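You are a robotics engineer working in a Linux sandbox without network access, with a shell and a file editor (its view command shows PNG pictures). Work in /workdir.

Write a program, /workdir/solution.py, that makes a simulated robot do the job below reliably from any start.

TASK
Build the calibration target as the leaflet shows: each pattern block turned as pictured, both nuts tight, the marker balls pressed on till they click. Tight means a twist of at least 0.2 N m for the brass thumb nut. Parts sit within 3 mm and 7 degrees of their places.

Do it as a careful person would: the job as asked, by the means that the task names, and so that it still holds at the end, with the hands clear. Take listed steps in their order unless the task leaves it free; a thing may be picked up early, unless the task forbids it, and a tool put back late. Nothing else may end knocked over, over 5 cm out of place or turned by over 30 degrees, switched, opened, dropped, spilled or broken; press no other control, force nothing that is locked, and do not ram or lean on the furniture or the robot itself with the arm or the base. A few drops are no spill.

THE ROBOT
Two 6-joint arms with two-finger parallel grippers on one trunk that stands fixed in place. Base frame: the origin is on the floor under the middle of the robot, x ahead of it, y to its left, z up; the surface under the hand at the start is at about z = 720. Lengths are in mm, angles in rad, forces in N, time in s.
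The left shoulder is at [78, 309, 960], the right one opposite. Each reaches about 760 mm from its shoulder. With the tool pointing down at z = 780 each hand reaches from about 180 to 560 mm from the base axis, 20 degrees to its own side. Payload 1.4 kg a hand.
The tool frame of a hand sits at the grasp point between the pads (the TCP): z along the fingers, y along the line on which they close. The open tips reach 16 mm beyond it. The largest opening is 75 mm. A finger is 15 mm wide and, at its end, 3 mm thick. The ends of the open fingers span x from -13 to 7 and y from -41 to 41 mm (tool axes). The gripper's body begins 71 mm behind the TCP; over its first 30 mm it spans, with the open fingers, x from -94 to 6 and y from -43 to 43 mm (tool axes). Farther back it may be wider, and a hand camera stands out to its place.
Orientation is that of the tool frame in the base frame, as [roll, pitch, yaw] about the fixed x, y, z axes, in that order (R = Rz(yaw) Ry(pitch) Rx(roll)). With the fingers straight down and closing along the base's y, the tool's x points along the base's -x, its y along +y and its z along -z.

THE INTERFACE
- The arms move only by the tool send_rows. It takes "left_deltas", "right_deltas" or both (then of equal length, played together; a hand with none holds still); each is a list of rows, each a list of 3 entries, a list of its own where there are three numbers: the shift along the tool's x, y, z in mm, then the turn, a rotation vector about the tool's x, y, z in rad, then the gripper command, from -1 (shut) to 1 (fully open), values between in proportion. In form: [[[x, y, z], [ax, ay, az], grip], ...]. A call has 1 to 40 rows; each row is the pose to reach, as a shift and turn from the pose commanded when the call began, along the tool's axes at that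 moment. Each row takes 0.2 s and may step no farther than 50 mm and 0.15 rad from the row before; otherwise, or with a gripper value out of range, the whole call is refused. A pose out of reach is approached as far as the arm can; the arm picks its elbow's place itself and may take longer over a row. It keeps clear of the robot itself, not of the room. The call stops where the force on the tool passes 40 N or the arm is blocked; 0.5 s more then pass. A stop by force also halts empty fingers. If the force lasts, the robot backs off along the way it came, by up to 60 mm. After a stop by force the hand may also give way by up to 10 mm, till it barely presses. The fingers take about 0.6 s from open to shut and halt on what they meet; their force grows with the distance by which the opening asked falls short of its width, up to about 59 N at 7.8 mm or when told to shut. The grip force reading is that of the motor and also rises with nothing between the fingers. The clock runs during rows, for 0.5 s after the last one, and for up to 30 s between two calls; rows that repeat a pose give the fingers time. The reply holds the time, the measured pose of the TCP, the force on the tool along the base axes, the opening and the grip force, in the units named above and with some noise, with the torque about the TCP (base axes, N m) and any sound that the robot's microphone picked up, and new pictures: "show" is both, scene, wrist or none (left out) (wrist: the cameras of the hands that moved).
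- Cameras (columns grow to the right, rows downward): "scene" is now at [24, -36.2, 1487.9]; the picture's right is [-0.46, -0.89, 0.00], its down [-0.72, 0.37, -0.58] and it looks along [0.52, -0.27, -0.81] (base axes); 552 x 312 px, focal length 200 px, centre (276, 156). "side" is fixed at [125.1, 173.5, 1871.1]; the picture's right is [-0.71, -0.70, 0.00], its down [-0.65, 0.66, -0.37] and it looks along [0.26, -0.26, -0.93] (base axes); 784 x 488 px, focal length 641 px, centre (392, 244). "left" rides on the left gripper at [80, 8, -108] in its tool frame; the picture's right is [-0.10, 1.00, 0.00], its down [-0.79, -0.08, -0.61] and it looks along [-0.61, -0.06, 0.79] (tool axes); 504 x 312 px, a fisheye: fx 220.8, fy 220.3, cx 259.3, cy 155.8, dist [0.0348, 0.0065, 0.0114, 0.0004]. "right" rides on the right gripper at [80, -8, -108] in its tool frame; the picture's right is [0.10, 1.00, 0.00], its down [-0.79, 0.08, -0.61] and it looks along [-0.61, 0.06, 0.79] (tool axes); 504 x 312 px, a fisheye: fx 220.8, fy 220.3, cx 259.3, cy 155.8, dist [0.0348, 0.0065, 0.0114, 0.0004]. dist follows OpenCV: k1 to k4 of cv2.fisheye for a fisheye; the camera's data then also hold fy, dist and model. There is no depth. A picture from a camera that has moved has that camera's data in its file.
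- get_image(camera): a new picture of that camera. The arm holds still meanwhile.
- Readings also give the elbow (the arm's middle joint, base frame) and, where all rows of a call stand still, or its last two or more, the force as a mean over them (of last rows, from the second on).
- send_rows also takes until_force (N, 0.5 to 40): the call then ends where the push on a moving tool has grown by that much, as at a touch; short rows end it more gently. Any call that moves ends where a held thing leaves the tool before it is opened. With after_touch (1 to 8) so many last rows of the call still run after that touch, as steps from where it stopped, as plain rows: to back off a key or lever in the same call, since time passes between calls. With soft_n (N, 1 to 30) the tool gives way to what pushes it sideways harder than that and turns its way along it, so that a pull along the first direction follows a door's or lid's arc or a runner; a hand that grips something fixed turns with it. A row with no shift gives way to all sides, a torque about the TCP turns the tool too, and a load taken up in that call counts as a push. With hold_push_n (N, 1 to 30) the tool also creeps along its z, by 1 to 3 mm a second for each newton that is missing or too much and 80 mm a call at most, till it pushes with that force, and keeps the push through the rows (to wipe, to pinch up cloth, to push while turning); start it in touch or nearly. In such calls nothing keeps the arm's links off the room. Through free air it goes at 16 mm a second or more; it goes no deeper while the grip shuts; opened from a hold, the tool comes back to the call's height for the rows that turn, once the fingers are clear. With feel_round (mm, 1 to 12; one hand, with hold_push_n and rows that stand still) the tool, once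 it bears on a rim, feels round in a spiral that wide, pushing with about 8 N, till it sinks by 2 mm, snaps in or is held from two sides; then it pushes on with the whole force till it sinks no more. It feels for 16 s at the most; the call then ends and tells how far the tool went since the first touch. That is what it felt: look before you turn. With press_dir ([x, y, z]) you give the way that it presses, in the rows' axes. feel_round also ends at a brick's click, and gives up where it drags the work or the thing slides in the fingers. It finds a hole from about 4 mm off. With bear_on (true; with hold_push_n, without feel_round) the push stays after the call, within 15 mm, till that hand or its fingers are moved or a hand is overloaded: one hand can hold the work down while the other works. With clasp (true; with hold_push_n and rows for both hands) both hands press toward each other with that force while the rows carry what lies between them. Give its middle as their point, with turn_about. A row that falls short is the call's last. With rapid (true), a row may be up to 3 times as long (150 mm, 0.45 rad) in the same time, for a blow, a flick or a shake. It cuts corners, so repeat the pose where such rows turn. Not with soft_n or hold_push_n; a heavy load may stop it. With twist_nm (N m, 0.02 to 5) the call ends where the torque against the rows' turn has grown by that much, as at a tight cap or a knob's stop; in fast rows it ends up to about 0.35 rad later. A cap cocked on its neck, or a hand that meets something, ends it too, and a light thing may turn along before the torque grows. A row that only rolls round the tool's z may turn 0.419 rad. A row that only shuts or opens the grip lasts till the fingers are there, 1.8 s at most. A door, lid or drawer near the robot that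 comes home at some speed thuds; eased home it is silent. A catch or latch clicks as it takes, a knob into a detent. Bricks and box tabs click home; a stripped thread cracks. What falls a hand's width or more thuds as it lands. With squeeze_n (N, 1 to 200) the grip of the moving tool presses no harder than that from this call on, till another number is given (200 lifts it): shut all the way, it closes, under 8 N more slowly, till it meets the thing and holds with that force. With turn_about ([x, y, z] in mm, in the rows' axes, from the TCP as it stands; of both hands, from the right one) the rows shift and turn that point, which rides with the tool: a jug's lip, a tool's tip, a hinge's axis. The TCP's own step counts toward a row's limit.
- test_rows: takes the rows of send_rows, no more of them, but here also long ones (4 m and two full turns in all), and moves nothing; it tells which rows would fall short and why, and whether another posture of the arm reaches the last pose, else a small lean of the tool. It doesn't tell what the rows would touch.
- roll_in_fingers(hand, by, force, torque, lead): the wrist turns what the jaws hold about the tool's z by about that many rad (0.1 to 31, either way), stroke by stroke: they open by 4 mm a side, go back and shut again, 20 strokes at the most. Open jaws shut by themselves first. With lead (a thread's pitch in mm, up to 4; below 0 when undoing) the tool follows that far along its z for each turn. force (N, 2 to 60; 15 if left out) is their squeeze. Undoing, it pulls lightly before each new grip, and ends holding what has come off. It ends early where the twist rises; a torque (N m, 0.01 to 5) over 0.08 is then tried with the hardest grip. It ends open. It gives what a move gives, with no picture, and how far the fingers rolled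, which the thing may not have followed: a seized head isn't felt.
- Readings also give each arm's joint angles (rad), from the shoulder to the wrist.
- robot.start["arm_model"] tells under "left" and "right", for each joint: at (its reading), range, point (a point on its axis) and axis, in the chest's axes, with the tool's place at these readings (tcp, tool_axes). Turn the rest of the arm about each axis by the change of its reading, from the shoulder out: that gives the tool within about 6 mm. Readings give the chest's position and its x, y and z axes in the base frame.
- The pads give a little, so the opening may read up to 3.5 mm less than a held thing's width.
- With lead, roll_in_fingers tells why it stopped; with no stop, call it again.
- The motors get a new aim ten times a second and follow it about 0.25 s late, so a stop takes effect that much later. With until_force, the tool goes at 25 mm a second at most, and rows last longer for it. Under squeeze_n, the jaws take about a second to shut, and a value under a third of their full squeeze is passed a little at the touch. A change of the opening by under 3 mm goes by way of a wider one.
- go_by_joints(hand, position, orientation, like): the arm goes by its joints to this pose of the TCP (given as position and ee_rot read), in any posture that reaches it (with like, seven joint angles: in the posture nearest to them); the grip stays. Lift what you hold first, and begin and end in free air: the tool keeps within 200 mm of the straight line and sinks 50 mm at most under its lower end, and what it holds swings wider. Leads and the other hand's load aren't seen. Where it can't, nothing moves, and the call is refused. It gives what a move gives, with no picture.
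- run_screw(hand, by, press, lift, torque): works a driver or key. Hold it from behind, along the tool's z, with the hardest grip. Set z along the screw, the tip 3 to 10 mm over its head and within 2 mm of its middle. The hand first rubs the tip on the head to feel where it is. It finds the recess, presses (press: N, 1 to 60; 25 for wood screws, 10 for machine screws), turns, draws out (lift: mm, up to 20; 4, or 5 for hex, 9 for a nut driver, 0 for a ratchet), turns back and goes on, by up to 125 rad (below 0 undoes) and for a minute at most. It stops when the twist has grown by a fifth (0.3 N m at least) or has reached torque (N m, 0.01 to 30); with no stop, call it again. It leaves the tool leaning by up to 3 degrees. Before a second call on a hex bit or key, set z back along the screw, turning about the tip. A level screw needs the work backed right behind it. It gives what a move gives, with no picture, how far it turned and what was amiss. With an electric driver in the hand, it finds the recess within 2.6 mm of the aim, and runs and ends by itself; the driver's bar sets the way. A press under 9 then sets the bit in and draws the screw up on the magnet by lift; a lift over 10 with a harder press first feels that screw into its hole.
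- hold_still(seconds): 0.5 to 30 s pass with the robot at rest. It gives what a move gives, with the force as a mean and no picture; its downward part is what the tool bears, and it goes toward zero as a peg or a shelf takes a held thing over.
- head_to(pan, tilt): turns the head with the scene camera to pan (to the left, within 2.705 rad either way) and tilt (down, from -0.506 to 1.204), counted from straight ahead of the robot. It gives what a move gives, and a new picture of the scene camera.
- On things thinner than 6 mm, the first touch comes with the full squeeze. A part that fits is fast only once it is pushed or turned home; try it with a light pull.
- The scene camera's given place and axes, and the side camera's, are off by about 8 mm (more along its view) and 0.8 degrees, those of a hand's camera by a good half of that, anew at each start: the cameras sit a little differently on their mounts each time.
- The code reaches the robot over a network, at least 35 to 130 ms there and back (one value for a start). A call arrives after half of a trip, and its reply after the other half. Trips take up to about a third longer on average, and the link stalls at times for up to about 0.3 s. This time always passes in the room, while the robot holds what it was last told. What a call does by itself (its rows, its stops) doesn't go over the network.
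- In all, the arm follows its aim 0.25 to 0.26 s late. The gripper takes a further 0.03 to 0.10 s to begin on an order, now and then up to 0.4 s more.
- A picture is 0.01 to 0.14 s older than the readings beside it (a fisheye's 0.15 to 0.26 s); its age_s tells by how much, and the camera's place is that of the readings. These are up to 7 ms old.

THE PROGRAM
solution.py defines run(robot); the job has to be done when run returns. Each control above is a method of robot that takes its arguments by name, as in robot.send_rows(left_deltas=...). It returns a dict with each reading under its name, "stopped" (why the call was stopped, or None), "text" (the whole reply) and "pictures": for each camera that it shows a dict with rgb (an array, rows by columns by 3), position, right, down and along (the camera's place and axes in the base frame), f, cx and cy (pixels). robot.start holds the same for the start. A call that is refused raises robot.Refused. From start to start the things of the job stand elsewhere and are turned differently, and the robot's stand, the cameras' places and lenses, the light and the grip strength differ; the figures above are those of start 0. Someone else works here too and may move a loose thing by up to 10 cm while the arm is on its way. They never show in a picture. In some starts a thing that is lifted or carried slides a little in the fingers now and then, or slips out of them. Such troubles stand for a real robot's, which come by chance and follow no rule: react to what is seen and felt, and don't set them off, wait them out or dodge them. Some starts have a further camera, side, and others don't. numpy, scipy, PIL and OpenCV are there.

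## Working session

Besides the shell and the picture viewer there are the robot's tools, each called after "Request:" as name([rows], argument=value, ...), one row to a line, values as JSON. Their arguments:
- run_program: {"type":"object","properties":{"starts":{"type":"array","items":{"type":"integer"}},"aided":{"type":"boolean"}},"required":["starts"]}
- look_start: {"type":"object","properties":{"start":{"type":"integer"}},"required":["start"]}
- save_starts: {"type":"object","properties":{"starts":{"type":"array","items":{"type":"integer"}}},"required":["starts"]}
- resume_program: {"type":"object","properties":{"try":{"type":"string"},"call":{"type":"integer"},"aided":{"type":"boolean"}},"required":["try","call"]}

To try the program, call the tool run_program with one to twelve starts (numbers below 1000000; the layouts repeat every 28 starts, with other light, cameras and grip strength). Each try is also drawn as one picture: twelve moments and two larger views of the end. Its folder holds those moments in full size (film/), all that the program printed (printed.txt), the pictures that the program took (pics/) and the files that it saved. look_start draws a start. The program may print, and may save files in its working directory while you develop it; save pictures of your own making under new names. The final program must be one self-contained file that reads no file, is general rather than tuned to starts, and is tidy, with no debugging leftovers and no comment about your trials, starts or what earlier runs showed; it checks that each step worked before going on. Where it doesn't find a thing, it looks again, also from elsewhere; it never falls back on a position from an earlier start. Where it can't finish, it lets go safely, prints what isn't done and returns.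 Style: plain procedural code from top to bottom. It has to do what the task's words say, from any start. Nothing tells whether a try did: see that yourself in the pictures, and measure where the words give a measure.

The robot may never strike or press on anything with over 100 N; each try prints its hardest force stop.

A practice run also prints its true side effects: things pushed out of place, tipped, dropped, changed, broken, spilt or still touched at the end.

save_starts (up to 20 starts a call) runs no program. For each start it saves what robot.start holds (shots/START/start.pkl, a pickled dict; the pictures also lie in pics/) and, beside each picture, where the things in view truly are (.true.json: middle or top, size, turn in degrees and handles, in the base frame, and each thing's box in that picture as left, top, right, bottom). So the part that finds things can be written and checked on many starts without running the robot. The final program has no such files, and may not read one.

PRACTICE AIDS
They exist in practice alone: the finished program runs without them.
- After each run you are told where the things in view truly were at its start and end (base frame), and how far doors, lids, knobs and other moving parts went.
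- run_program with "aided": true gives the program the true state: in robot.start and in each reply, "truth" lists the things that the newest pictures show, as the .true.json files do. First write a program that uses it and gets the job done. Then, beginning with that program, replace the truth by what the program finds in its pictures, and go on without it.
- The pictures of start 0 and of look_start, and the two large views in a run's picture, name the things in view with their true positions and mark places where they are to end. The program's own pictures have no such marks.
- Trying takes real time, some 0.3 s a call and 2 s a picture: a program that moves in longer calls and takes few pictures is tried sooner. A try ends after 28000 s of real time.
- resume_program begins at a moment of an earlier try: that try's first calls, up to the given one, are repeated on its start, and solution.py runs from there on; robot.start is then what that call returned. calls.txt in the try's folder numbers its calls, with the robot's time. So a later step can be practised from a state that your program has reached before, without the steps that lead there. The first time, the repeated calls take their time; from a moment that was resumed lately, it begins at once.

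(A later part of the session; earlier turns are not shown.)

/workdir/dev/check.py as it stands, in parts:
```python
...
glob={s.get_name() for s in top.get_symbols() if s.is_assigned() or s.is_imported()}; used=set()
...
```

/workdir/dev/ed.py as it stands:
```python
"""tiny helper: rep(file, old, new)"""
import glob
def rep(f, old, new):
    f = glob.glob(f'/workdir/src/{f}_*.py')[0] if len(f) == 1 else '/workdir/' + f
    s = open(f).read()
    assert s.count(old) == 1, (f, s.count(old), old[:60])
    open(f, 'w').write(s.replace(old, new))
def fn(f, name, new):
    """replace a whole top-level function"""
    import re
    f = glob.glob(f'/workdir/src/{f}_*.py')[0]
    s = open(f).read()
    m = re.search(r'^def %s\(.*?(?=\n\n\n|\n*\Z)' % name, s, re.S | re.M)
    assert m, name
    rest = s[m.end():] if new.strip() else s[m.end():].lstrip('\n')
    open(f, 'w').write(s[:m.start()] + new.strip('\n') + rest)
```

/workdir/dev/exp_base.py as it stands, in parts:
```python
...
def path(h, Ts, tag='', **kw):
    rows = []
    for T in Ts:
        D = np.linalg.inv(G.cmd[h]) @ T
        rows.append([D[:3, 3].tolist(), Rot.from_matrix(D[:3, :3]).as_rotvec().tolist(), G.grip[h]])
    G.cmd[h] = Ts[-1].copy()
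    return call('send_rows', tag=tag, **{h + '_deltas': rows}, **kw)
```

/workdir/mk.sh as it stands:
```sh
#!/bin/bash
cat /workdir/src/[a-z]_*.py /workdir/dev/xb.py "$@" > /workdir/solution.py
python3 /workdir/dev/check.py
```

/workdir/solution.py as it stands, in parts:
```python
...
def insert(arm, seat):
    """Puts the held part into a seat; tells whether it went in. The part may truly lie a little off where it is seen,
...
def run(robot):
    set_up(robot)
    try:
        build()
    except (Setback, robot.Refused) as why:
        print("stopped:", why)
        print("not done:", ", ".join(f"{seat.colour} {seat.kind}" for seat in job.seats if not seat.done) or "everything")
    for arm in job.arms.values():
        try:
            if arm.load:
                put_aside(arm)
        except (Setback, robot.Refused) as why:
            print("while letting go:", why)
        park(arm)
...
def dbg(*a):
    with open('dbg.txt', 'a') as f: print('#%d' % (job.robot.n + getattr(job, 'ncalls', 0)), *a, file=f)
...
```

```bash
cd /workdir && export OMP_NUM_THREADS=1 OPENBLAS_NUM_THREADS=1 && python3 - <<'E'
import sys; sys.path.insert(0,'dev')
from ed import *
rep('j','''    except (Setback, robot.Refused) as why:
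        print("stopped:", why)''','''    except (Setback, robot.Refused, ValueError) as why:
        print("stopped:", why)''')
E
cat > final.sh <<'E'
#!/bin/bash
# clean build: src without dbg lines -> $1 (default solution.py)
python3 - "${1:-/workdir/solution.py}" <<'P'
import glob,re,sys
parts=[''.join(l for l in open(f) if 'dbg(' not in l).strip('\n') for f in sorted(glob.glob('/workdir/src/[a-z]_*.py'))]
s='\n\n\n'.join(parts)+'\n'
compile(s,'x','exec'); open(sys.argv[1],'w').write(s); print(s.count('\n'),'lines; longest',max(map(len,s.split('\n'))))
P
E
chmod +x final.sh; ./final.sh tmp/clean.py; cat dev/check.py | head -50; cat dev/x19.py; cat dev/xg.py
```

```text
2175 lines; longest 138
"""static check of solution.py: undefined/unused names, call arity, Record attributes never set"""
import ast,builtins,sys,symtable
f=sys.argv[1] if sys.argv[1:] else '/workdir/solution.py'
src=open(f).read(); tree=ast.parse(src); top=symtable.symtable(src,f,'exec')
glob={s.get_name() for s in top.get_symbols() if s.is_assigned() or s.is_imported()}; used=set()
def walk(t):
    for s in t.get_symbols():
        if s.is_referenced() and s.is_global():
            used.add(s.get_name())
            if s.get_name() not in glob and not hasattr(builtins,s.get_name()): print('undefined',s.get_name(),'in',t.get_name())
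    for c in t.get_children(): walk(c)
walk(top)
if glob-used-{'run'}: print('unused',sorted(glob-used-{'run'}))
defs={}
for n in tree.body:
    if isinstance(n,ast.FunctionDef):
        defs.setdefault(n.name,n)
        st={x.id for x in ast.walk(n) if isinstance(x,ast.Name) and isinstance(x.ctx,ast.Store)}|{a.arg for a in n.args.args}; ld={x.id for x in ast.walk(n) if isinstance(x,ast.Name) and isinstance(x.ctx,ast.Load)}
        if st-ld-{'_'}: print('unused locals',n.name,st-ld-{'_'})
        n.st=st
for d in defs.values():
  for n in ast.walk(d):
    if isinstance(n,ast.Call) and isinstance(n.func,ast.Name) and n.func.id in defs:
        if n.func.id in d.st: print('shadowed',n.func.id,'in',d.name)
        if any(isinstance(a,ast.Starred) for a in n.args): continue
        a=defs[n.func.id].args; names=[x.arg for x in a.args]; given=set(names[:len(n.args)])|{k.arg for k in n.keywords}
        if (len(n.args)>len(names) and not a.vararg) or set(names[:len(names)-len(a.defaults)])-given or (given-set(names) and not a.kwarg): print('arity',n.func.id,'line',n.lineno)
setattrs={n.attr for n in ast.walk(tree) if isinstance(n,ast.Attribute) and isinstance(n.ctx,ast.Store)}|{k.arg for n in ast.walk(tree) if isinstance(n,ast.Call) for k in n.keywords}
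import numpy as np,cv2,scipy.spatial as sp,time,pickle
known=set().union(*map(dir,(np,np.linalg,np.ndarray,cv2,dict,list,set,str,sp.transform.Rotation,time,pickle)))|{'equations','Refused','send_rows','get_image','head_to','go_by_joints','flush','hold_still','vertices'}
bad={n.attr for n in ast.walk(tree) if isinstance(n,ast.Attribute)}-setattrs-known
if bad: print('attributes never set',bad)

# dev: let parts fall somewhere on their way, to practise the recovery
PATIENCE = 5
_deliver = deliver
def deliver(arm):
    thing = arm.load; rng = np.random.default_rng(int(job.reply['clock'] * 10))
    first, thing.dropped = not getattr(thing, 'dropped', False), True
    if first and thing.goal is not None and rng.random() < {'bar': .4, 'level': 1, 'nut': .7}.get(thing.kind, .3):
        way = route(arm, shift(Z * 45) @ place_of(thing.goal) @ thing.spin @ inv(thing.local)); k = int(rng.uniform(.15, 1) * len(way)) + 1
        follow(arm, way[:k], 0); arm.opening = arm.gap + 7; follow(arm, way[k - 1:k + 3], 1); set_fingers(arm, 0)
        dbg('!! DROP', thing.kind, thing.colour, show(place_of(thing)))
        raise Setback('dropped')
    return _deliver(arm)
_fit_part = fit_part
def fit_part(seat):
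    return seat.kind in ('post', 'ball') or seat_part(seat)
CAP = 1100

# dev: go on with the next step after a failed one
class GiveUp(Exception): pass
_persist, _find_again = persist, find_again
def find_again(seat):
    try: _find_again(seat)
    except Setback as why:
        if 'to be found' in str(why): raise GiveUp(why)
        raise
def persist(step, *a):
    if step is fit_part and a[0].kind == 'ball' and not any(s.kind == 'post' and s.filled and norm((s.local - a[0].local)[:2, 3]) < 1 for s in job.seats): return
    try: _persist(step, *a)
    except (Setback, GiveUp) as why:
        dbg('!! GAVE UP', why); print('GAVE UP', why)
        for arm in job.arms.values():
            if arm.load: put_aside(arm)
```

```bash
cd /workdir && cat src/a_geo.py src/g_find.py src/g_g_fallen.py
```

```text
"""Builds the calibration target with two soft arms, guided by the cameras on their hands.

Lengths are in mm and angles in rad. A pose is a 4 x 4 matrix in the base frame; a thing's
frame lies in the middle of its underside.
"""
from functools import cache
from itertools import combinations, islice, product
from types import SimpleNamespace as Record

import cv2
import numpy as np
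from scipy.linalg import block_diag
from scipy.optimize import linear_sum_assignment
from scipy.spatial import ConvexHull
from scipy.spatial.transform import Rotation

TABLE = 720.0
SIDE = {"left": 1.0, "right": -1.0}
X, Y, Z = np.eye(3)
job = Record()


class Setback(Exception):
    """A step didn't work and has to be begun again."""


def must(worked, what):
    if not worked:
        raise Setback(what)


# ---------------------------------------------------------------- poses

def rx(a):
    c, s = np.cos(a), np.sin(a)
    return np.array([[1, 0, 0], [0, c, -s], [0, s, c]])


def ry(a):
    c, s = np.cos(a), np.sin(a)
    return np.array([[c, 0, s], [0, 1, 0], [-s, 0, c]])


def rz(a):
    c, s = np.cos(a), np.sin(a)
    return np.array([[c, -s, 0], [s, c, 0], [0, 0, 1]])


def pose(R, p=(0, 0, 0)):
    T = np.eye(4)
    T[:3, :3] = R
    T[:3, 3] = p
    return T


def shift(p):
    return pose(np.eye(3), p)


def on_table(x, y, yaw):
    return pose(rz(yaw), [x, y, TABLE])


def inv(T):
    return pose(T[:3, :3].T, -T[:3, :3].T @ T[:3, 3])


def apply(T, P):
    return np.asarray(P, float) @ T[:3, :3].T + T[:3, 3]


def twist(v):
    return pose(cv2.Rodrigues(np.array(v[3:], float))[0], v[:3])


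def untwist(T):
    return np.r_[T[:3, 3], Rotation.from_matrix(T[:3, :3]).as_rotvec()]


def yaw_of(T):
    return np.arctan2(T[1, 0] - T[0, 1], T[0, 0] + T[1, 1])


def settled(T):
    return on_table(*T[:2, 3], yaw_of(T))


def lean_of(T):
    return np.arccos(np.clip(T[2, 2], -1, 1))


def wrap(a):
    return (a + np.pi) % (2 * np.pi) - np.pi


def norm(v):
    return np.linalg.norm(v, axis=-1)


def slopes(f, x, step=1e-4):
    """Jacobian of f at x."""
    base = f(x)
    return np.array([(f(x + step * e) - base) / step for e in np.eye(len(x))]).T


def spread_about(F, T, sizes):
    """The covariance, in the frame T, of independent shifts and turns along the axes of the frame F."""
    G = slopes(lambda v: untwist(inv(T) @ F @ twist(v) @ inv(F) @ T), np.zeros(6)) * sizes
    return G @ G.T


# ---------------------------------------------------------------- the arms' geometry

UPPER_ARM, FOREARM, WRIST = 264.0, np.hypot(245.0, 60.0), 74.0
FOREARM_BEND = np.arctan2(60.0, 245.0)
WRIST_TO_TOOL = np.array([44.0, 0, 166.3])
JOINT_LOW = np.array([-2.55, -1.536, 0.24, -1.536, -1.536, -2.059])
JOINT_HIGH = np.array([2.55, 2.059, 3.054, 1.536, 1.536, 2.059])
DOWN = np.diag([-1.0, 1.0, -1.0])


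def shoulder(hand):
    return np.array([60.0, 300 * SIDE[hand], 960.0])


def forward(hand, q):
    pitch, fore = q[1] + q[2] + q[3], q[1] + q[2] - FOREARM_BEND
    out = 20 + UPPER_ARM * np.sin(q[1]) + FOREARM * np.sin(fore) + WRIST * np.sin(pitch)
    up = UPPER_ARM * np.cos(q[1]) + FOREARM * np.cos(fore) + WRIST * np.cos(pitch)
    R = rz(q[0]) @ ry(pitch - np.pi) @ rx(q[4]) @ rz(q[5]) @ DOWN
    return pose(R, shoulder(hand) + rz(q[0]) @ [out, 0, up] + R @ WRIST_TO_TOOL)


def backward(hand, T):
    """Joint angles for a tool pose; out of reach, the elbow comes out straight."""
    R = T[:3, :3]
    w = T[:3, 3] - R @ WRIST_TO_TOOL - shoulder(hand)
    swing = np.arctan2(w[1], w[0])
    M = rz(-swing) @ R @ DOWN
    lean = np.arctan2(M[0, 2], M[2, 2])
    out, up = np.hypot(w[0], w[1]) - 20 + WRIST * np.sin(lean), w[2] + WRIST * np.cos(lean)
    bend = np.arccos(np.clip((out ** 2 + up ** 2 - UPPER_ARM ** 2 - FOREARM ** 2) / (2 * UPPER_ARM * FOREARM), -1, 1))
    upper = np.arctan2(out, up) - np.arctan2(FOREARM * np.sin(bend), UPPER_ARM + FOREARM * np.cos(bend))
    elbow = bend + FOREARM_BEND
    return np.array([swing, upper, elbow, lean + np.pi - upper - elbow,
                     -np.arcsin(np.clip(M[1, 2], -1, 1)), np.arctan2(M[1, 0], M[1, 1])])


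def room_to_move(q):
    """How far (rad) a posture is from the joints' ends and from a straight elbow."""
    return min((q - JOINT_LOW).min(), (JOINT_HIGH - q).min(), (q[2] - FOREARM_BEND) / 4)


def tool_pose(p, heading, tilt):
    """The tool at p, its fingers tilted from straight down toward the heading."""
    return pose(rz(heading) @ ry(-tilt) @ DOWN, p)


def heading_of(tool):
    return np.arctan2(-tool[0, 1], tool[1, 1])


def bearing(hand, p):
    return np.arctan2(p[1] - shoulder(hand)[1], p[0] - shoulder(hand)[0])


# ---------------------------------------------------------------- searching the table

CELL = 2.0
WHOLE_TABLE = (150, 880, -660, 660)


def hue_and_strength(rgb):
    a, b = rgb[..., 0] - (rgb[..., 1] + rgb[..., 2]) / 2, (rgb[..., 1] - rgb[..., 2]) * 0.866
    return np.arctan2(b, a), np.hypot(a, b) / (rgb.max(-1) + 15)


def likeness(view, colour):
    """How much each pixel looks like a colour, from 0 to 1."""
    hue, strength = hue_and_strength(view.image)
    own_hue, own_strength = hue_and_strength(np.array(COLOURS[colour], float))
    light = view.image.max(-1)
    if own_strength > 0.2:
        like = np.clip(2.5 * strength / own_strength - 0.5, 0, 1) * np.exp(-(wrap(hue - own_hue) / 0.3) ** 4)
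        like *= np.clip(4 * light / (cv2.dilate(like * light, np.ones((13, 13))) + 1) - 1, 0, 1)
    else:
        around = cv2.medianBlur(np.where(light < 60, 128, light.clip(0, 255))[::4, ::4].astype(np.uint8), 17)
        ratio = light / np.clip(cv2.resize(around, light.shape[::-1]), 85, 255)
        like = np.clip((0.8 - ratio) / 0.3 if colour == "black" else (ratio - 1.04) / 0.15, 0, 1)
        like *= np.clip((0.45 - strength) / 0.2, 0, 1)
    return like.astype(np.float32)


def unhidden(view):
    """The mask of a view's usable pixels that the fingers don't hide."""
    if view.unhidden is not None:
        return view.unhidden
    rows, columns = view.free.shape
    grid = np.stack(np.meshgrid(np.arange(0, columns, 4), np.arange(0, rows, 4)), -1) + 1.5
    hidden = cast(view.pose, fingers_in(view), rays(view, grid.reshape(-1, 2)))[1].reshape(grid.shape[:2]) > 1
    view.unhidden = view.free * (1 - cv2.resize(cv2.dilate(hidden.astype(np.float32), np.ones((3, 3))), (columns, rows)))
    return view.unhidden


def table_map(views, colours, height, area):
    """The colours that the views show at a height over the table, as seen from straight above."""
    cells = np.stack(np.meshgrid(np.arange(*area[:2], CELL), np.arange(*area[2:], CELL), indexing="ij"), -1)
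    points = np.dstack([cells, np.full(cells.shape[:2], TABLE + height)])
    total, weights = np.zeros((len(colours),) + cells.shape[:2]), 0.02
    for view in views:
        Q = apply(inv(view.pose), points)
        uv = project(view, Q)
        weight = sample(unhidden(view), uv) * (300 / norm(Q)) ** 3
        total += [weight * sample(likeness(view, colour), uv) for colour in colours]
        weights = weights + weight
    return cells, (total / weights).astype(np.float32)


def stamp(shapes, lying):
    """A body seen from above: its colours, a kernel for each, and the height of what shows."""
    n = int(max(norm(apply(lying, part.centre)[:2]) + part.radius for part in shapes) / CELL) + 5
    span = np.arange(-n, n + 1) * CELL
    ways = np.array(list(product(span, span, [-1e4])))
    depth, colour, _ = cast(shift(Z * 1e4), [(lying, shapes)], ways / norm(ways)[:, None])
    height = 1e4 - np.median(depth[colour > 1])
    colour = colour.reshape(len(span), -1)
    near = cv2.dilate((colour > 1).astype(np.uint8), cv2.getStructuringElement(cv2.MORPH_ELLIPSE, (11, 11)))
    shown = [k for k in np.unique(colour) if k > 1 and (colour == k).sum() > 0.14 * (colour > 1).sum()]
    kernels = [(colour == k) - near * (colour == k).sum() / near.sum() for k in shown]
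    return [NAMES[k] for k in shown], [(k / np.sum(k * k)).astype(np.float32) for k in kernels], height


def candidates(views, shapes, yaws, area=WHOLE_TABLE, lying=np.eye(4), blur=1.0):
    """Scores and poses on the table at which the views look like a body, the best first."""
    colours, kernels, height = stamp(shapes, lying)
    cells, maps = table_map(views, colours, height, area)
    maps = [cv2.GaussianBlur(m, (0, 0), blur) for m in maps]
    best, best_yaw = np.zeros_like(maps[0]), np.zeros_like(maps[0])
    for yaw in yaws:
        turn = cv2.getRotationMatrix2D((len(kernels[0]) // 2,) * 2, np.degrees(yaw), 1)
        scores = [cv2.filter2D(m, -1, cv2.warpAffine(k, turn, k.shape), borderType=cv2.BORDER_CONSTANT)
                  for m, k in zip(maps, kernels)]
        score = np.maximum(scores, 0).prod(0) ** (1 / len(scores))
        best_yaw[score > best] = yaw
        best = np.maximum(best, score)
    peaks = np.argwhere((best >= cv2.dilate(best, np.ones((11, 11)))) & (best > 0.04))
    found = [(best[i, j], on_table(*cells[i, j], best_yaw[i, j]) @ lying) for i, j in peaks]
    return sorted(found, key=lambda entry: -entry[0])


def square(T, half):
    x, y = T[:2, 3]
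    return x - half, x + half, y - half, y + half


def nearest_views(views, T, count):
    """The nearest of the views that show a place."""
    showing = [view for view in views if sample(unhidden(view), project(view, apply(inv(view.pose), [T[:3, 3]])))[0] > 0.9]
    return sorted(showing, key=lambda view: norm((view.pose - T)[:3, 3]))[:count]


def search(views, thing, area=WHOLE_TABLE):
    """Looks for a part that stands on the table and notes where it is."""
    kind, taken, found = KINDS[thing.kind], relief(bodies_but(thing), 1), []
    yaws = np.arange(0, 2 * np.pi / kind.alike - 0.01, 6 / thing.shapes[0].radius)
    free = [(score, T) for score, T in candidates(views, thing.shapes, yaws, area) if headroom(taken, T, [Z]) > 0]
    for score, T in free[:3]:
        fits = [see_part(view, thing, T, STANDING) for view in nearest_views(views, shift(Z * 12) @ T, 2)]
        if fits and np.mean([fit.share for fit in fits]) > 0.55 and all(headroom(taken, fit.pose, [Z * 8]) > 0 for fit in fits):
            found.append((score * np.mean([fit.share for fit in fits]), max(fits, key=lambda fit: fit.share).pose))
    if found:
        put(thing, settled(max(found, key=lambda entry: entry[0])[1]))
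    dbg('search', thing.kind, thing.colour, [round(float(a), 2) for a, _ in found], found and show(thing.local))
    return bool(found)


# ---------------------------------------------------------------- finding a fallen part

DIRECTIONS = np.array([rz(2.4 * k) @ ry(np.arccos(1 - (k + 0.5) / 200)) for k in range(400)])
QUARTER_TURNS = Rotation.create_group("O").as_matrix()


def resemblance(view, colour):
    """Like likeness, but allowing that pale things look grey in the shade and that steel glints."""
    if colour not in ("table", "plate", "white", "pearl", "steel"):
        return likeness(view, colour)
    plain = np.clip((0.45 - hue_and_strength(view.image)[1]) / 0.2, 0, 1) * (1 - likeness(view, "black"))
    if colour == "steel":
        light = view.image.min(-1)
        return plain * np.clip(0.8 + cv2.morphologyEx(light, cv2.MORPH_TOPHAT, np.ones((5, 5))) / 25, 0, 2)
    bright = likeness(view, "white")
    return plain * (1 - 0.75 * bright if colour in ("table", "plate") else 0.8 + 0.2 * bright)


def evidence(view, shapes):
    """For each pixel, how much better each colour explains it than the known things do, and how far these are."""
    pixels = np.indices(view.free.shape)[::-1].reshape(2, -1).T
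    depth, known, _ = cast(view.pose, bodies_but() + fingers_in(view), rays(view, pixels))
    known = known.reshape(view.free.shape)
    explained = np.max([cv2.dilate(np.float32(known == k), np.ones((5, 5))) * resemblance(view, NAMES[k])
                        for k in np.unique(known)], 0)
    gains = np.zeros((len(NAMES),) + known.shape, np.float32)
    for k in {part.colour for part in shapes}:
        gains[k] = view.free * (resemblance(view, "steel" if NAMES[k] == "plate" else NAMES[k]) - explained)
        if NAMES[k] == "pearl":
            gains[k] -= cv2.GaussianBlur(gains[k].clip(0), (0, 0), 14)
    floor = relief([(place_of(base), base.shapes[:1]) for base in (job.plate, job.rack)], 1)
    return Record(view=view, gains=gains, depth=depth.reshape(known.shape), floor=floor)


def silhouette(shapes, direction, count):
    """Points spread over what shows of a body from a direction, their colours, and the area that each stands for."""
    local = corners_of(shapes) @ direction
    low, size = local.min(0), np.ptp(local, axis=0)
    spots = low + size * (np.arange(8 * count)[:, None] * [0.7548777, 0.5698403, 0] % 1) - Z * 1e4
    camera, ways = pose(direction, direction @ Z * 1e4), spots / norm(spots)[:, None]
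    depth, colour, owner = cast(camera, [(np.eye(4), shapes)], ways)
    hits = np.resize(np.flatnonzero(owner == 0), count)
    return apply(camera, ways[hits] * depth[hits, None]), colour[hits], size[0] * size[1] * np.mean(owner == 0)


def gain_at(clue, P, colours):
    """What a view says for points of these colours; nothing for those that it can't show."""
    Q = apply(inv(clue.view.pose), P)
    u, v = np.moveaxis(np.clip(project(clue.view, Q).round().astype(int), 0, np.array(clue.depth.shape[::-1]) - 1), -1, 0)
    return np.where(clearances(clue.floor, P) < -3, -1, clue.gains[colours, v, u] * (norm(Q) < clue.depth[v, u] + 2))


def anneal(clues, shapes, ground, near, reach):
    """Poses of its middle, near a place, in which a body explains the views' colours, by a random search that narrows down."""
    random, middle = np.random.default_rng(len(clues)), shapes[0].centre
    points, colours, areas = map(np.array, zip(*[silhouette(shapes, direction, 80) for direction in DIRECTIONS]))

    def merit(R, p):
        sides = [(np.einsum("nij,ni->nj", R, clue.view.pose[:3, 3] - p) @ DIRECTIONS[:, :, 2].T).argmax(1) for clue in clues]
        return sum(areas[k] * gain_at(clue, (points[k] - middle) @ R.transpose(0, 2, 1) + p[:, None], colours[k]).mean(1)
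                   for clue, k in zip(clues, sides))

    spots = [*near[:2], TABLE] + random.uniform([-reach, -reach, 0], [reach, reach, 140], (400000, 3))
    spots = spots[clearances(ground, spots) < 25]
    odds = np.maximum(sum(gain_at(clue, spots, shapes[0].colour) for clue in clues), 0.01) ** 6
    p = random.choice(spots, 120, p=odds / odds.sum())
    R = Rotation.random(len(p), random).as_matrix()
    for spread in np.geomspace(8, 0.4, 24):
        steps = random.normal(0, spread, (2, len(p), 20, 3)) * np.linspace(0, 1, 20)[:, None]
        turns = Rotation.from_rotvec(steps[0].reshape(-1, 3) / 12).as_matrix().reshape(len(p), 20, 3, 3)
        turns[:, 1:5] = turns[:, 1:5] @ random.choice(QUARTER_TURNS, (len(p), 4))
        R, p = (R[:, None] @ turns).reshape(-1, 3, 3), (p[:, None] + steps[1]).reshape(-1, 3)
        merits = merit(R, p)
        best = merits.reshape(-1, 20).argmax(1) + np.arange(0, len(p), 20)
        best = best[np.argsort(-merits[best])[:len(best) - 4]]
        R, p = R[best], p[best]
    return [pose(*best) for best in zip(R, p)]


def explains(clue, shapes, T):
    """The area over which a body at T explains a view, less that where it contradicts it."""
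    eye = (inv(T) @ clue.view.pose)[:3, 3] - shapes[0].centre
    points, colours, area = silhouette(shapes, rz(np.arctan2(eye[1], eye[0])) @ ry(np.arccos(eye[2] / norm(eye))), 1500)
    return area * gain_at(clue, apply(T, points), colours).mean()


def marks_show(view, thing, T):
    """How much a view speaks for the marks on a round part's ends being where they would be at T."""
    local, vote = inv(view.pose) @ T, 0.0
    for height, facing, face, contrast in END_MARKS[thing.kind]:
        eye = inv(local)[:3, 3] - Z * height
        rings = np.array([DRUM[::2] * [diameter, diameter, 0] + Z * height for diameter in (2.5, face)])
        mark, around = sample(view.image, project(view, apply(local, rings))).mean((1, 2)) + 1
        vote += max(facing * eye[2] / norm(eye) - 0.3, 0) * ((mark / around - 1) / (contrast - 1) - 0.5)
    return vote


def right_way_round(views, thing, T):
    """T, or T turned end for end if the views show the part's bubble or hole that way."""
    flip, vote = shift(2 * thing.shapes[0].centre) @ pose(rx(np.pi)), 0.0
    for view in views if thing.kind in END_MARKS else []:
        seen = fit_body([view], T, thing.shapes[:1], bodies_but(thing), np.diag([1.5] * 3 + [0.002] * 3) ** 2, (3, 2)).pose
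        vote += marks_show(view, thing, seen) - marks_show(view, thing, seen @ flip)
    dbg('way round', round(vote, 2))
    return T if vote >= 0 else T @ flip


def search_fallen(views, thing, near, reach):
    """Looks for a lost part that may lie any way up and on anything, and notes where it is."""
    if len(views) < 2:
        return False
    shapes, others = thing.shapes, bodies_but()
    clues, middle, starts, found = [evidence(view, shapes) for view in views], shift(shapes[0].centre), [], []
    for T in anneal(clues, shapes, relief(others, 12), near, reach):
        if len(starts) < 8 and all(norm(apply(T - other, Z * 30)) > 6 for other in starts):
            starts.append(T)
    guesses = [(T @ pose(rx(flip)), FALLEN, 1) for T in starts for flip in (0, np.pi)]
    for T, sizes, odds in guesses + [(pose(rz(yaw_of(T)), T[:3, 3]), STANDING, 1.04) for T in starts]:
        T = fit_body(views, T @ inv(middle), shapes, others, spread_about(T, T @ inv(middle), sizes), (4, 3, 3)).pose
        fits = [see_part(view, thing, T, SEATED) for view in views]
        share = np.average([fit.share for fit in fits], weights=[fit.sought + 1 for fit in fits])
        area = sum(explains(clue, shapes, fit.pose) for clue, fit in zip(clues, fits))
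        if share > 0.55 and area > 100:
            found.append((area * (0.5 + share) * odds, T))
    dbg('fallen', thing.kind, *['%.0f/%.0f' % (m, np.degrees(lean_of(T))) for m, T in sorted(found, key=lambda f: -f[0])[:8]], found and show(max(found, key=lambda f: f[0])[1] @ middle)[:3])
    if found:
        T = right_way_round(views, thing, max(found, key=lambda entry: entry[0])[1])
        put(thing, resting(thing, T @ pose(rz(np.arctan2(T[2, 1], T[2, 0]))) if KINDS[thing.kind].alike > 4 else T))
    return bool(found)


def resting(thing, T):
    """A part's pose, made to lie exactly on the table, the plate or the rack if it nearly does."""
    floor = 0
    for base in (job.plate, job.rack):
        if all(np.abs(apply(inv(place_of(base)) @ T, thing.shapes[0].centre)[:2]) < base.shapes[0].half[:2]):
            floor = 2 * base.shapes[0].half[2]
    flats = (shift(Z * floor) @ settled(T @ inv(lie)) @ lie for lie in sum(ways_to_lie(thing), []))
    return next((flat for flat in flats if np.abs(apply(T - flat, corners_of(thing.shapes))).max() < 6), T)
```

```bash
cd /workdir && export OMP_NUM_THREADS=1 OPENBLAS_NUM_THREADS=1 && ./mk.sh dev/x19.py dev/xg.py && cp -r src tmp/src_037 && cat dev/e.sh dev/rec.sh
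```

```text
unused ['_fit_part', 'finger_shapes', 'os', 'sys']
attributes never set {'choice', 'keep', 'default_rng', 'uniform'}
#!/bin/bash
# e.sh RUN_START from to : main events
f=$(ls -d /workdir/runs/0${1%_*}_start${1#*_})
awk -v a=${2:-0} -v b=${3:-99999} '{n=substr($1,2)+0} n>=a && n<=b' $f/dbg.txt | grep -E "MOVE|DROP|SETBACK|FOUND|fallen|PULL|RAKE|GAVE|RETRY|SLID|!!" | sed 's/  */ /g; s/clock.*//' | cut -c1-${4:-130}
#!/bin/bash
# rec.sh RUN_START : events from each drop on while the same kind is handled
dev/e.sh $1 0 9999 200 | grep -v "fallen\|SLID\|heard\|SETBACK dropped" | awk '/DROP/{k=$4; c=$5; n=0; print; next} /MOVE/&&($3!=k||$4!=c){k=""} k&&n++<'${2:-12}'{print "   " $0}' | sed 's/ -0\. / 0 /g; s/ 0\. / 0 /g; s/\.[0-9]* / /g' | cut -c1-100
```

Request:
run_program(starts=[229,230,231,232,233,234])

```text
start 229: the program ran to its end; ended at 962 s after 469 calls; force stops 0; side effects: none; picture: runs/037_start229/film.png
truly, at the start (base frame, mm): green pattern block middle [300.0, -107.0, 732.0], turned -77.0 degrees; white pattern block middle [563.0, -428.0, 732.0], turned -67.0 degrees; orange pattern block middle [644.0, -432.0, 732.0], turned -80.0 degrees; purple pattern block middle [384.0, -349.0, 732.0], turned 168.0 degrees; yellow pattern block middle [667.0, -326.0, 732.0], turned -157.0 degrees; striped scale bar middle [339.0, 34.0, 727.0], turned 11.0 degrees; round bubble level middle [517.0, -293.0, 729.0], turned -111.0 degrees; blue marker post middle [504.0, 227.0, 773.0], turned 6.0 degrees; red marker post middle [494.0, 333.0, 761.0], turned 6.0 degrees; black marker post middle [515.0, 122.0, 786.0], turned 6.0 degrees; red marker post middle [499.0, 280.0, 761.0], turned 6.0 degrees; blue marker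 post middle [510.0, 175.0, 773.0], turned 6.0 degrees; brass thumb nut middle [325.0, -390.0, 728.0], turned -75.0 degrees; brass thumb nut middle [462.0, -216.0, 728.0], turned 120.0 degrees; marker ball middle [430.0, 326.0, 744.0], turned 6.0 degrees; marker ball middle [435.0, 273.0, 744.0], turned 6.0 degrees
truly, at the end (base frame, mm): green pattern block middle [390.0, 22.0, 746.0], turned -91.0 degrees; white pattern block middle [390.0, -24.0, 746.0], turned -91.0 degrees; orange pattern block middle [390.0, -70.0, 746.0], turned -91.0 degrees; purple pattern block middle [389.0, -116.0, 746.0], turned -91.0 degrees; yellow pattern block middle [388.0, -162.0, 746.0], turned -91.0 degrees; striped scale bar middle [439.0, -70.0, 741.0], turned -91.0 degrees; round bubble level middle [509.0, -100.0, 743.0], turned -83.0 degrees; blue marker post middle [504.0, 227.0, 773.0], turned 6.0 degrees; red marker post middle [494.0, 333.0, 761.0], turned 6.0 degrees; black marker post middle [515.0, 122.0, 786.0], turned 6.0 degrees; red marker post middle [499.0, 280.0, 761.0], turned 6.0 degrees; blue marker post middle [510.0, 175.0, 773.0], turned 6.0 degrees; brass thumb nut middle [438.0, -159.0, 761.0], turned 0.0 degrees; brass thumb nut middle [441.0, 17.0, 761.0], turned 168.0 degrees; marker ball middle [430.0, 326.0, 744.0], turned 6.0 degrees; marker ball middle [435.0, 273.0, 744.0], turned 6.0 degrees
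setback: dropped
setback: dropped
setback: the block doesn't sit right
setback: dropped
setback: dropped
setback: dropped

start 230: the program ran to its end; ended at 1035 s after 506 calls; force stops 0; side effects: none; picture: runs/037_start230/film.png
truly, at the start (base frame, mm): green pattern block middle [648.0, -279.0, 732.0], turned 52.0 degrees; white pattern block middle [500.0, -214.0, 732.0], turned 88.0 degrees; orange pattern block middle [412.0, -270.0, 732.0], turned 31.0 degrees; purple pattern block middle [514.0, -99.0, 732.0], turned -8.0 degrees; yellow pattern block middle [504.0, -397.0, 732.0], turned -67.0 degrees; striped scale bar middle [436.0, -16.0, 727.0], turned 17.0 degrees; round bubble level middle [674.0, -346.0, 729.0], turned 135.0 degrees; blue marker post middle [583.0, 231.0, 773.0], turned -4.0 degrees; red marker post middle [591.0, 337.0, 761.0], turned -4.0 degrees; black marker post middle [576.0, 126.0, 786.0], turned -4.0 degrees; red marker post middle [587.0, 284.0, 761.0], turned -4.0 degrees; blue marker post middle [580.0, 179.0, 773.0], turned -4.0 degrees; brass thumb nut middle [544.0, -262.0, 728.0], turned 110.0 degrees; brass thumb nut middle [334.0, -268.0, 728.0], turned 159.0 degrees; marker ball middle [527.0, 342.0, 744.0], turned -4.0 degrees; marker ball middle [523.0, 289.0, 744.0], turned -4.0 degrees
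truly, at the end (base frame, mm): green pattern block middle [372.0, 46.0, 746.0], turned -95.0 degrees; white pattern block middle [368.0, -1.0, 746.0], turned -95.0 degrees; orange pattern block middle [364.0, -46.0, 746.0], turned -95.0 degrees; purple pattern block middle [360.0, -92.0, 746.0], turned -95.0 degrees; yellow pattern block middle [357.0, -138.0, 746.0], turned -95.0 degrees; striped scale bar middle [414.0, -51.0, 741.0], turned 85.0 degrees; round bubble level middle [481.0, -84.0, 743.0], turned 168.0 degrees; blue marker post middle [583.0, 231.0, 773.0], turned -4.0 degrees; red marker post middle [591.0, 337.0, 761.0], turned -4.0 degrees; black marker post middle [576.0, 126.0, 786.0], turned -4.0 degrees; red marker post middle [587.0, 284.0, 761.0], turned -4.0 degrees; blue marker post middle [580.0, 179.0, 773.0], turned -4.0 degrees; brass thumb nut middle [407.0, -138.0, 761.0], turned 105.0 degrees; brass thumb nut middle [421.0, 37.0, 761.0], turned -175.0 degrees; marker ball middle [527.0, 342.0, 744.0], turned -4.0 degrees; marker ball middle [523.0, 289.0, 744.0], turned -4.0 degrees
setback: dropped
setback: dropped
setback: dropped
setback: dropped
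setback: dropped

start 231: the program ran to its end; ended at 887 s after 425 calls; force stops 0; side effects: none; picture: runs/037_start231/film.png
truly, at the start (base frame, mm): green pattern block middle [380.0, -69.0, 732.0], turned 7.0 degrees; white pattern block middle [338.0, -249.0, 732.0], turned 117.0 degrees; orange pattern block middle [425.0, -378.0, 732.0], turned 129.0 degrees; purple pattern block middle [341.0, -315.0, 732.0], turned 132.0 degrees; yellow pattern block middle [588.0, -452.0, 732.0], turned 81.0 degrees; striped scale bar middle [618.0, 165.0, 727.0], turned -97.0 degrees; round bubble level middle [445.0, -322.0, 729.0], turned -89.0 degrees; blue marker post middle [502.0, 225.0, 773.0], turned 5.0 degrees; red marker post middle [492.0, 331.0, 761.0], turned 5.0 degrees; black marker post middle [512.0, 120.0, 786.0], turned 5.0 degrees; red marker post middle [497.0, 278.0, 761.0], turned 5.0 degrees; blue marker post middle [507.0, 172.0, 773.0], turned 5.0 degrees; brass thumb nut middle [494.0, -323.0, 728.0], turned -156.0 degrees; brass thumb nut middle [579.0, -348.0, 728.0], turned -22.0 degrees; marker ball middle [429.0, 325.0, 744.0], turned 5.0 degrees; marker ball middle [434.0, 272.0, 744.0], turned 5.0 degrees
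truly, at the end (base frame, mm): green pattern block middle [383.0, 22.0, 746.0], turned -91.0 degrees; white pattern block middle [382.0, -24.0, 746.0], turned -92.0 degrees; orange pattern block middle [381.0, -70.0, 746.0], turned -91.0 degrees; purple pattern block middle [380.0, -115.0, 746.0], turned -91.0 degrees; yellow pattern block middle [379.0, -162.0, 746.0], turned -92.0 degrees; striped scale bar middle [430.0, -70.0, 741.0], turned -91.0 degrees; round bubble level middle [501.0, -100.0, 743.0], turned -22.0 degrees; blue marker post middle [502.0, 225.0, 773.0], turned 5.0 degrees; red marker post middle [492.0, 331.0, 761.0], turned 5.0 degrees; black marker post middle [512.0, 120.0, 786.0], turned 5.0 degrees; red marker post middle [497.0, 278.0, 761.0], turned 5.0 degrees; blue marker post middle [507.0, 172.0, 773.0], turned 5.0 degrees; brass thumb nut middle [429.0, -159.0, 761.0], turned -141.0 degrees; brass thumb nut middle [433.0, 17.0, 761.0], turned 1.0 degrees; marker ball middle [429.0, 325.0, 744.0], turned 5.0 degrees; marker ball middle [434.0, 272.0, 744.0], turned 5.0 degrees
setback: the green block has moved
setback: dropped
setback: dropped
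setback: dropped

start 232: the program ran to its end; ended at 1591 s after 679 calls; force stops 0; side effects: none; picture: runs/037_start232/film.png
truly, at the start (base frame, mm): green pattern block middle [394.0, -78.0, 732.0], turned 29.0 degrees; white pattern block middle [397.0, 62.0, 732.0], turned 7.0 degrees; orange pattern block middle [437.0, -305.0, 732.0], turned 78.0 degrees; purple pattern block middle [572.0, -408.0, 732.0], turned 113.0 degrees; yellow pattern block middle [569.0, -334.0, 732.0], turned -148.0 degrees; striped scale bar middle [455.0, -43.0, 727.0], turned -97.0 degrees; round bubble level middle [678.0, -384.0, 729.0], turned -127.0 degrees; blue marker post middle [416.0, 264.0, 773.0], turned 21.0 degrees; red marker post middle [378.0, 364.0, 761.0], turned 21.0 degrees; black marker post middle [454.0, 165.0, 786.0], turned 21.0 degrees; red marker post middle [397.0, 314.0, 761.0], turned 21.0 degrees; blue marker post middle [435.0, 215.0, 773.0], turned 21.0 degrees; brass thumb nut middle [567.0, -275.0, 728.0], turned -150.0 degrees; brass thumb nut middle [499.0, -249.0, 728.0], turned -82.0 degrees; marker ball middle [318.0, 341.0, 744.0], turned 21.0 degrees; marker ball middle [337.0, 291.0, 744.0], turned 21.0 degrees
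truly, at the end (base frame, mm): green pattern block middle [397.0, 54.0, 746.0], turned -94.0 degrees; white pattern block middle [394.0, 8.0, 746.0], turned -93.0 degrees; orange pattern block middle [391.0, -38.0, 746.0], turned -94.0 degrees; purple pattern block middle [388.0, -84.0, 746.0], turned -94.0 degrees; yellow pattern block middle [386.0, -130.0, 746.0], turned -94.0 degrees; striped scale bar middle [441.0, -41.0, 741.0], turned -93.0 degrees; round bubble level middle [509.0, -73.0, 743.0], turned -107.0 degrees; blue marker post middle [416.0, 264.0, 773.0], turned 21.0 degrees; red marker post middle [378.0, 364.0, 761.0], turned 21.0 degrees; black marker post middle [454.0, 165.0, 786.0], turned 21.0 degrees; red marker post middle [397.0, 314.0, 761.0], turned 21.0 degrees; blue marker post middle [435.0, 215.0, 773.0], turned 21.0 degrees; brass thumb nut middle [436.0, -129.0, 761.0], turned -122.0 degrees; brass thumb nut middle [446.0, 47.0, 761.0], turned -98.0 degrees; marker ball middle [318.0, 341.0, 744.0], turned 21.0 degrees; marker ball middle [337.0, 291.0, 744.0], turned 21.0 degrees
setback: the right arm was stopped
setback: the white bar has moved
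setback: no way to grip the bar
setback: the right arm was stopped
setback: dropped
setback: dropped
setback: dropped
setback: dropped

start 233: the program ran to its end; ended at 1507 s after 667 calls; force stops 0; side effects: none; picture: runs/037_start233/film.png
truly, at the start (base frame, mm): green pattern block middle [513.0, 142.0, 732.0], turned -149.0 degrees; white pattern block middle [652.0, -305.0, 732.0], turned 74.0 degrees; orange pattern block middle [730.0, -266.0, 732.0], turned 62.0 degrees; purple pattern block middle [463.0, 8.0, 732.0], turned 69.0 degrees; yellow pattern block middle [505.0, -203.0, 732.0], turned -8.0 degrees; striped scale bar middle [325.0, -191.0, 727.0], turned -60.0 degrees; round bubble level middle [728.0, -168.0, 729.0], turned -25.0 degrees; blue marker post middle [499.0, 340.0, 773.0], turned 23.0 degrees; red marker post middle [457.0, 437.0, 761.0], turned 23.0 degrees; black marker post middle [542.0, 242.0, 786.0], turned 23.0 degrees; red marker post middle [478.0, 388.0, 761.0], turned 23.0 degrees; blue marker post middle [520.0, 291.0, 773.0], turned 23.0 degrees; brass thumb nut middle [594.0, -170.0, 728.0], turned -154.0 degrees; brass thumb nut middle [780.0, -367.0, 728.0], turned -169.0 degrees; marker ball middle [398.0, 411.0, 744.0], turned 23.0 degrees; marker ball middle [420.0, 363.0, 744.0], turned 23.0 degrees
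truly, at the end (base frame, mm): green pattern block middle [371.0, 95.0, 746.0], turned -91.0 degrees; white pattern block middle [370.0, 49.0, 746.0], turned -91.0 degrees; orange pattern block middle [369.0, 2.0, 746.0], turned -91.0 degrees; purple pattern block middle [368.0, -44.0, 746.0], turned -91.0 degrees; yellow pattern block middle [367.0, -89.0, 746.0], turned -91.0 degrees; striped scale bar middle [419.0, 2.0, 741.0], turned 89.0 degrees; round bubble level middle [488.0, -28.0, 743.0], turned -11.0 degrees; blue marker post middle [499.0, 340.0, 773.0], turned 23.0 degrees; red marker post middle [457.0, 437.0, 761.0], turned 23.0 degrees; black marker post middle [542.0, 242.0, 786.0], turned 23.0 degrees; red marker post middle [478.0, 388.0, 761.0], turned 23.0 degrees; blue marker post middle [520.0, 291.0, 773.0], turned 23.0 degrees; brass thumb nut middle [420.0, 89.0, 761.0], turned -31.0 degrees; brass thumb nut middle [417.0, -87.0, 761.0], turned -164.0 degrees; marker ball middle [398.0, 411.0, 744.0], turned 23.0 degrees; marker ball middle [420.0, 363.0, 744.0], turned 23.0 degrees
setback: dropped
setback: dropped
setback: the right arm was stopped
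setback: dropped
setback: dropped
setback: dropped

start 234: the program ran to its end; ended at 912 s after 421 calls; force stops 0; side effects: none; picture: runs/037_start234/film.png
truly, at the start (base frame, mm): green pattern block middle [350.0, 167.0, 732.0], turned -118.0 degrees; white pattern block middle [268.0, -211.0, 732.0], turned 115.0 degrees; orange pattern block middle [579.0, -323.0, 732.0], turned -170.0 degrees; purple pattern block middle [505.0, 229.0, 732.0], turned 126.0 degrees; yellow pattern block middle [581.0, -155.0, 732.0], turned 170.0 degrees; striped scale bar middle [335.0, -8.0, 727.0], turned -118.0 degrees; round bubble level middle [521.0, -239.0, 729.0], turned -43.0 degrees; blue marker post middle [386.0, 369.0, 773.0], turned -9.0 degrees; red marker post middle [402.0, 474.0, 761.0], turned -9.0 degrees; black marker post middle [370.0, 264.0, 786.0], turned -9.0 degrees; red marker post middle [394.0, 421.0, 761.0], turned -9.0 degrees; blue marker post middle [378.0, 317.0, 773.0], turned -9.0 degrees; brass thumb nut middle [464.0, -268.0, 728.0], turned -77.0 degrees; brass thumb nut middle [502.0, -120.0, 728.0], turned -154.0 degrees; marker ball middle [339.0, 483.0, 744.0], turned -9.0 degrees; marker ball middle [331.0, 431.0, 744.0], turned -9.0 degrees
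truly, at the end (base frame, mm): green pattern block middle [384.0, 138.0, 746.0], turned -87.0 degrees; white pattern block middle [387.0, 92.0, 746.0], turned -87.0 degrees; orange pattern block middle [389.0, 46.0, 746.0], turned -87.0 degrees; purple pattern block middle [391.0, 0.0, 746.0], turned -87.0 degrees; yellow pattern block middle [395.0, -45.0, 746.0], turned -87.0 degrees; striped scale bar middle [440.0, 48.0, 741.0], turned -87.0 degrees; round bubble level middle [511.0, 25.0, 743.0], turned -13.0 degrees; blue marker post middle [386.0, 369.0, 773.0], turned -9.0 degrees; red marker post middle [402.0, 474.0, 761.0], turned -9.0 degrees; black marker post middle [370.0, 264.0, 786.0], turned -9.0 degrees; red marker post middle [394.0, 421.0, 761.0], turned -9.0 degrees; blue marker post middle [378.0, 317.0, 773.0], turned -9.0 degrees; brass thumb nut middle [434.0, 137.0, 761.0], turned -29.0 degrees; brass thumb nut middle [444.0, -39.0, 761.0], turned 149.0 degrees; marker ball middle [339.0, 483.0, 744.0], turned -9.0 degrees; marker ball middle [331.0, 431.0, 744.0], turned -9.0 degrees
setback: dropped
setback: dropped
setback: the left hand was stopped
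setback: dropped
```

```bash
cd /workdir; for s in 232 233 234; do echo "== $s"; grep -n -B6 -A2 "SETBACK the .* was stopped" runs/037_start$s/dbg.txt | grep -v "  plate\|  rack" | sed 's/  */ /g' | cut -c1-260; done
```

```text
== 232
203-#44 bar 0.99/366 [ 1.8 0.1 0.5 -0.1 0.1 0.1]
204-#44 gripped 21.3 [-1.2 0.1 0.3 -0.1 0.2 -0.3]
205-#46 !! stopped in row 2 (right hand): the held thing left the tool; the commanded pose is now the measured one
206-#47 RELAX True [ 0. -0.1 -0.1 0. -0. 0. ]
207:#47 SETBACK the right arm was stopped
--
508-#179 grip miss [1.6 2.5 0.9]
510-#181 nut 0.96/74 [-0. -0.2 0.1 -0. 0.1 -0. ]
511-#181 gripped 23.9 [-2. -0.2 -0.5 -0.2 -0.1 0.4]
512-#183 !! stopped in row 16 (right hand): the held thing left the tool; the commanded pose is now the measured one
513-#184 RELAX True [0.5 0.3 0.4 0. 0.1 0. ]
514:#184 SETBACK the right arm was stopped
== 233
416-#173 grip miss [1.7 1. 0.8]
418-#175 bar 0.98/410 [-1.1 -0. 1.4 -0.4 0.4 0.2]
419-#175 gripped 21.2 [-1.4 0. -1.2 0.4 0.2 -0.1]
420-#177 !! stopped in row 12 (right hand): the held thing left the tool; the commanded pose is now the measured one
421-#178 RELAX True [-0. -0.1 -0.1 0.1 -0. 0.1]
422:#178 SETBACK the right arm was stopped
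424-#182 block 0.00/0 [-0. 0. 0. 0. 0. 0.]
== 234
784-#321 block 0.96/153 [ 0.4 -0.1 -0. -0. 0.4 -0.1]
785-#321 gripped 31.1 [-1.1 -0.1 -0.6 0.2 0.5 -0.1]
787-#324 block 0.88/144 [-0.2 0.1 0.2 0.1 0.8 0. ]
788-#325 !! stopped in row 9 (left hand): the held thing left the tool; the commanded pose is now the measured one
789-#326 RELAX True [-0.1 -0.2 -0.1 -0. -0.1 0. ]
790:#326 SETBACK the left hand was stopped
```

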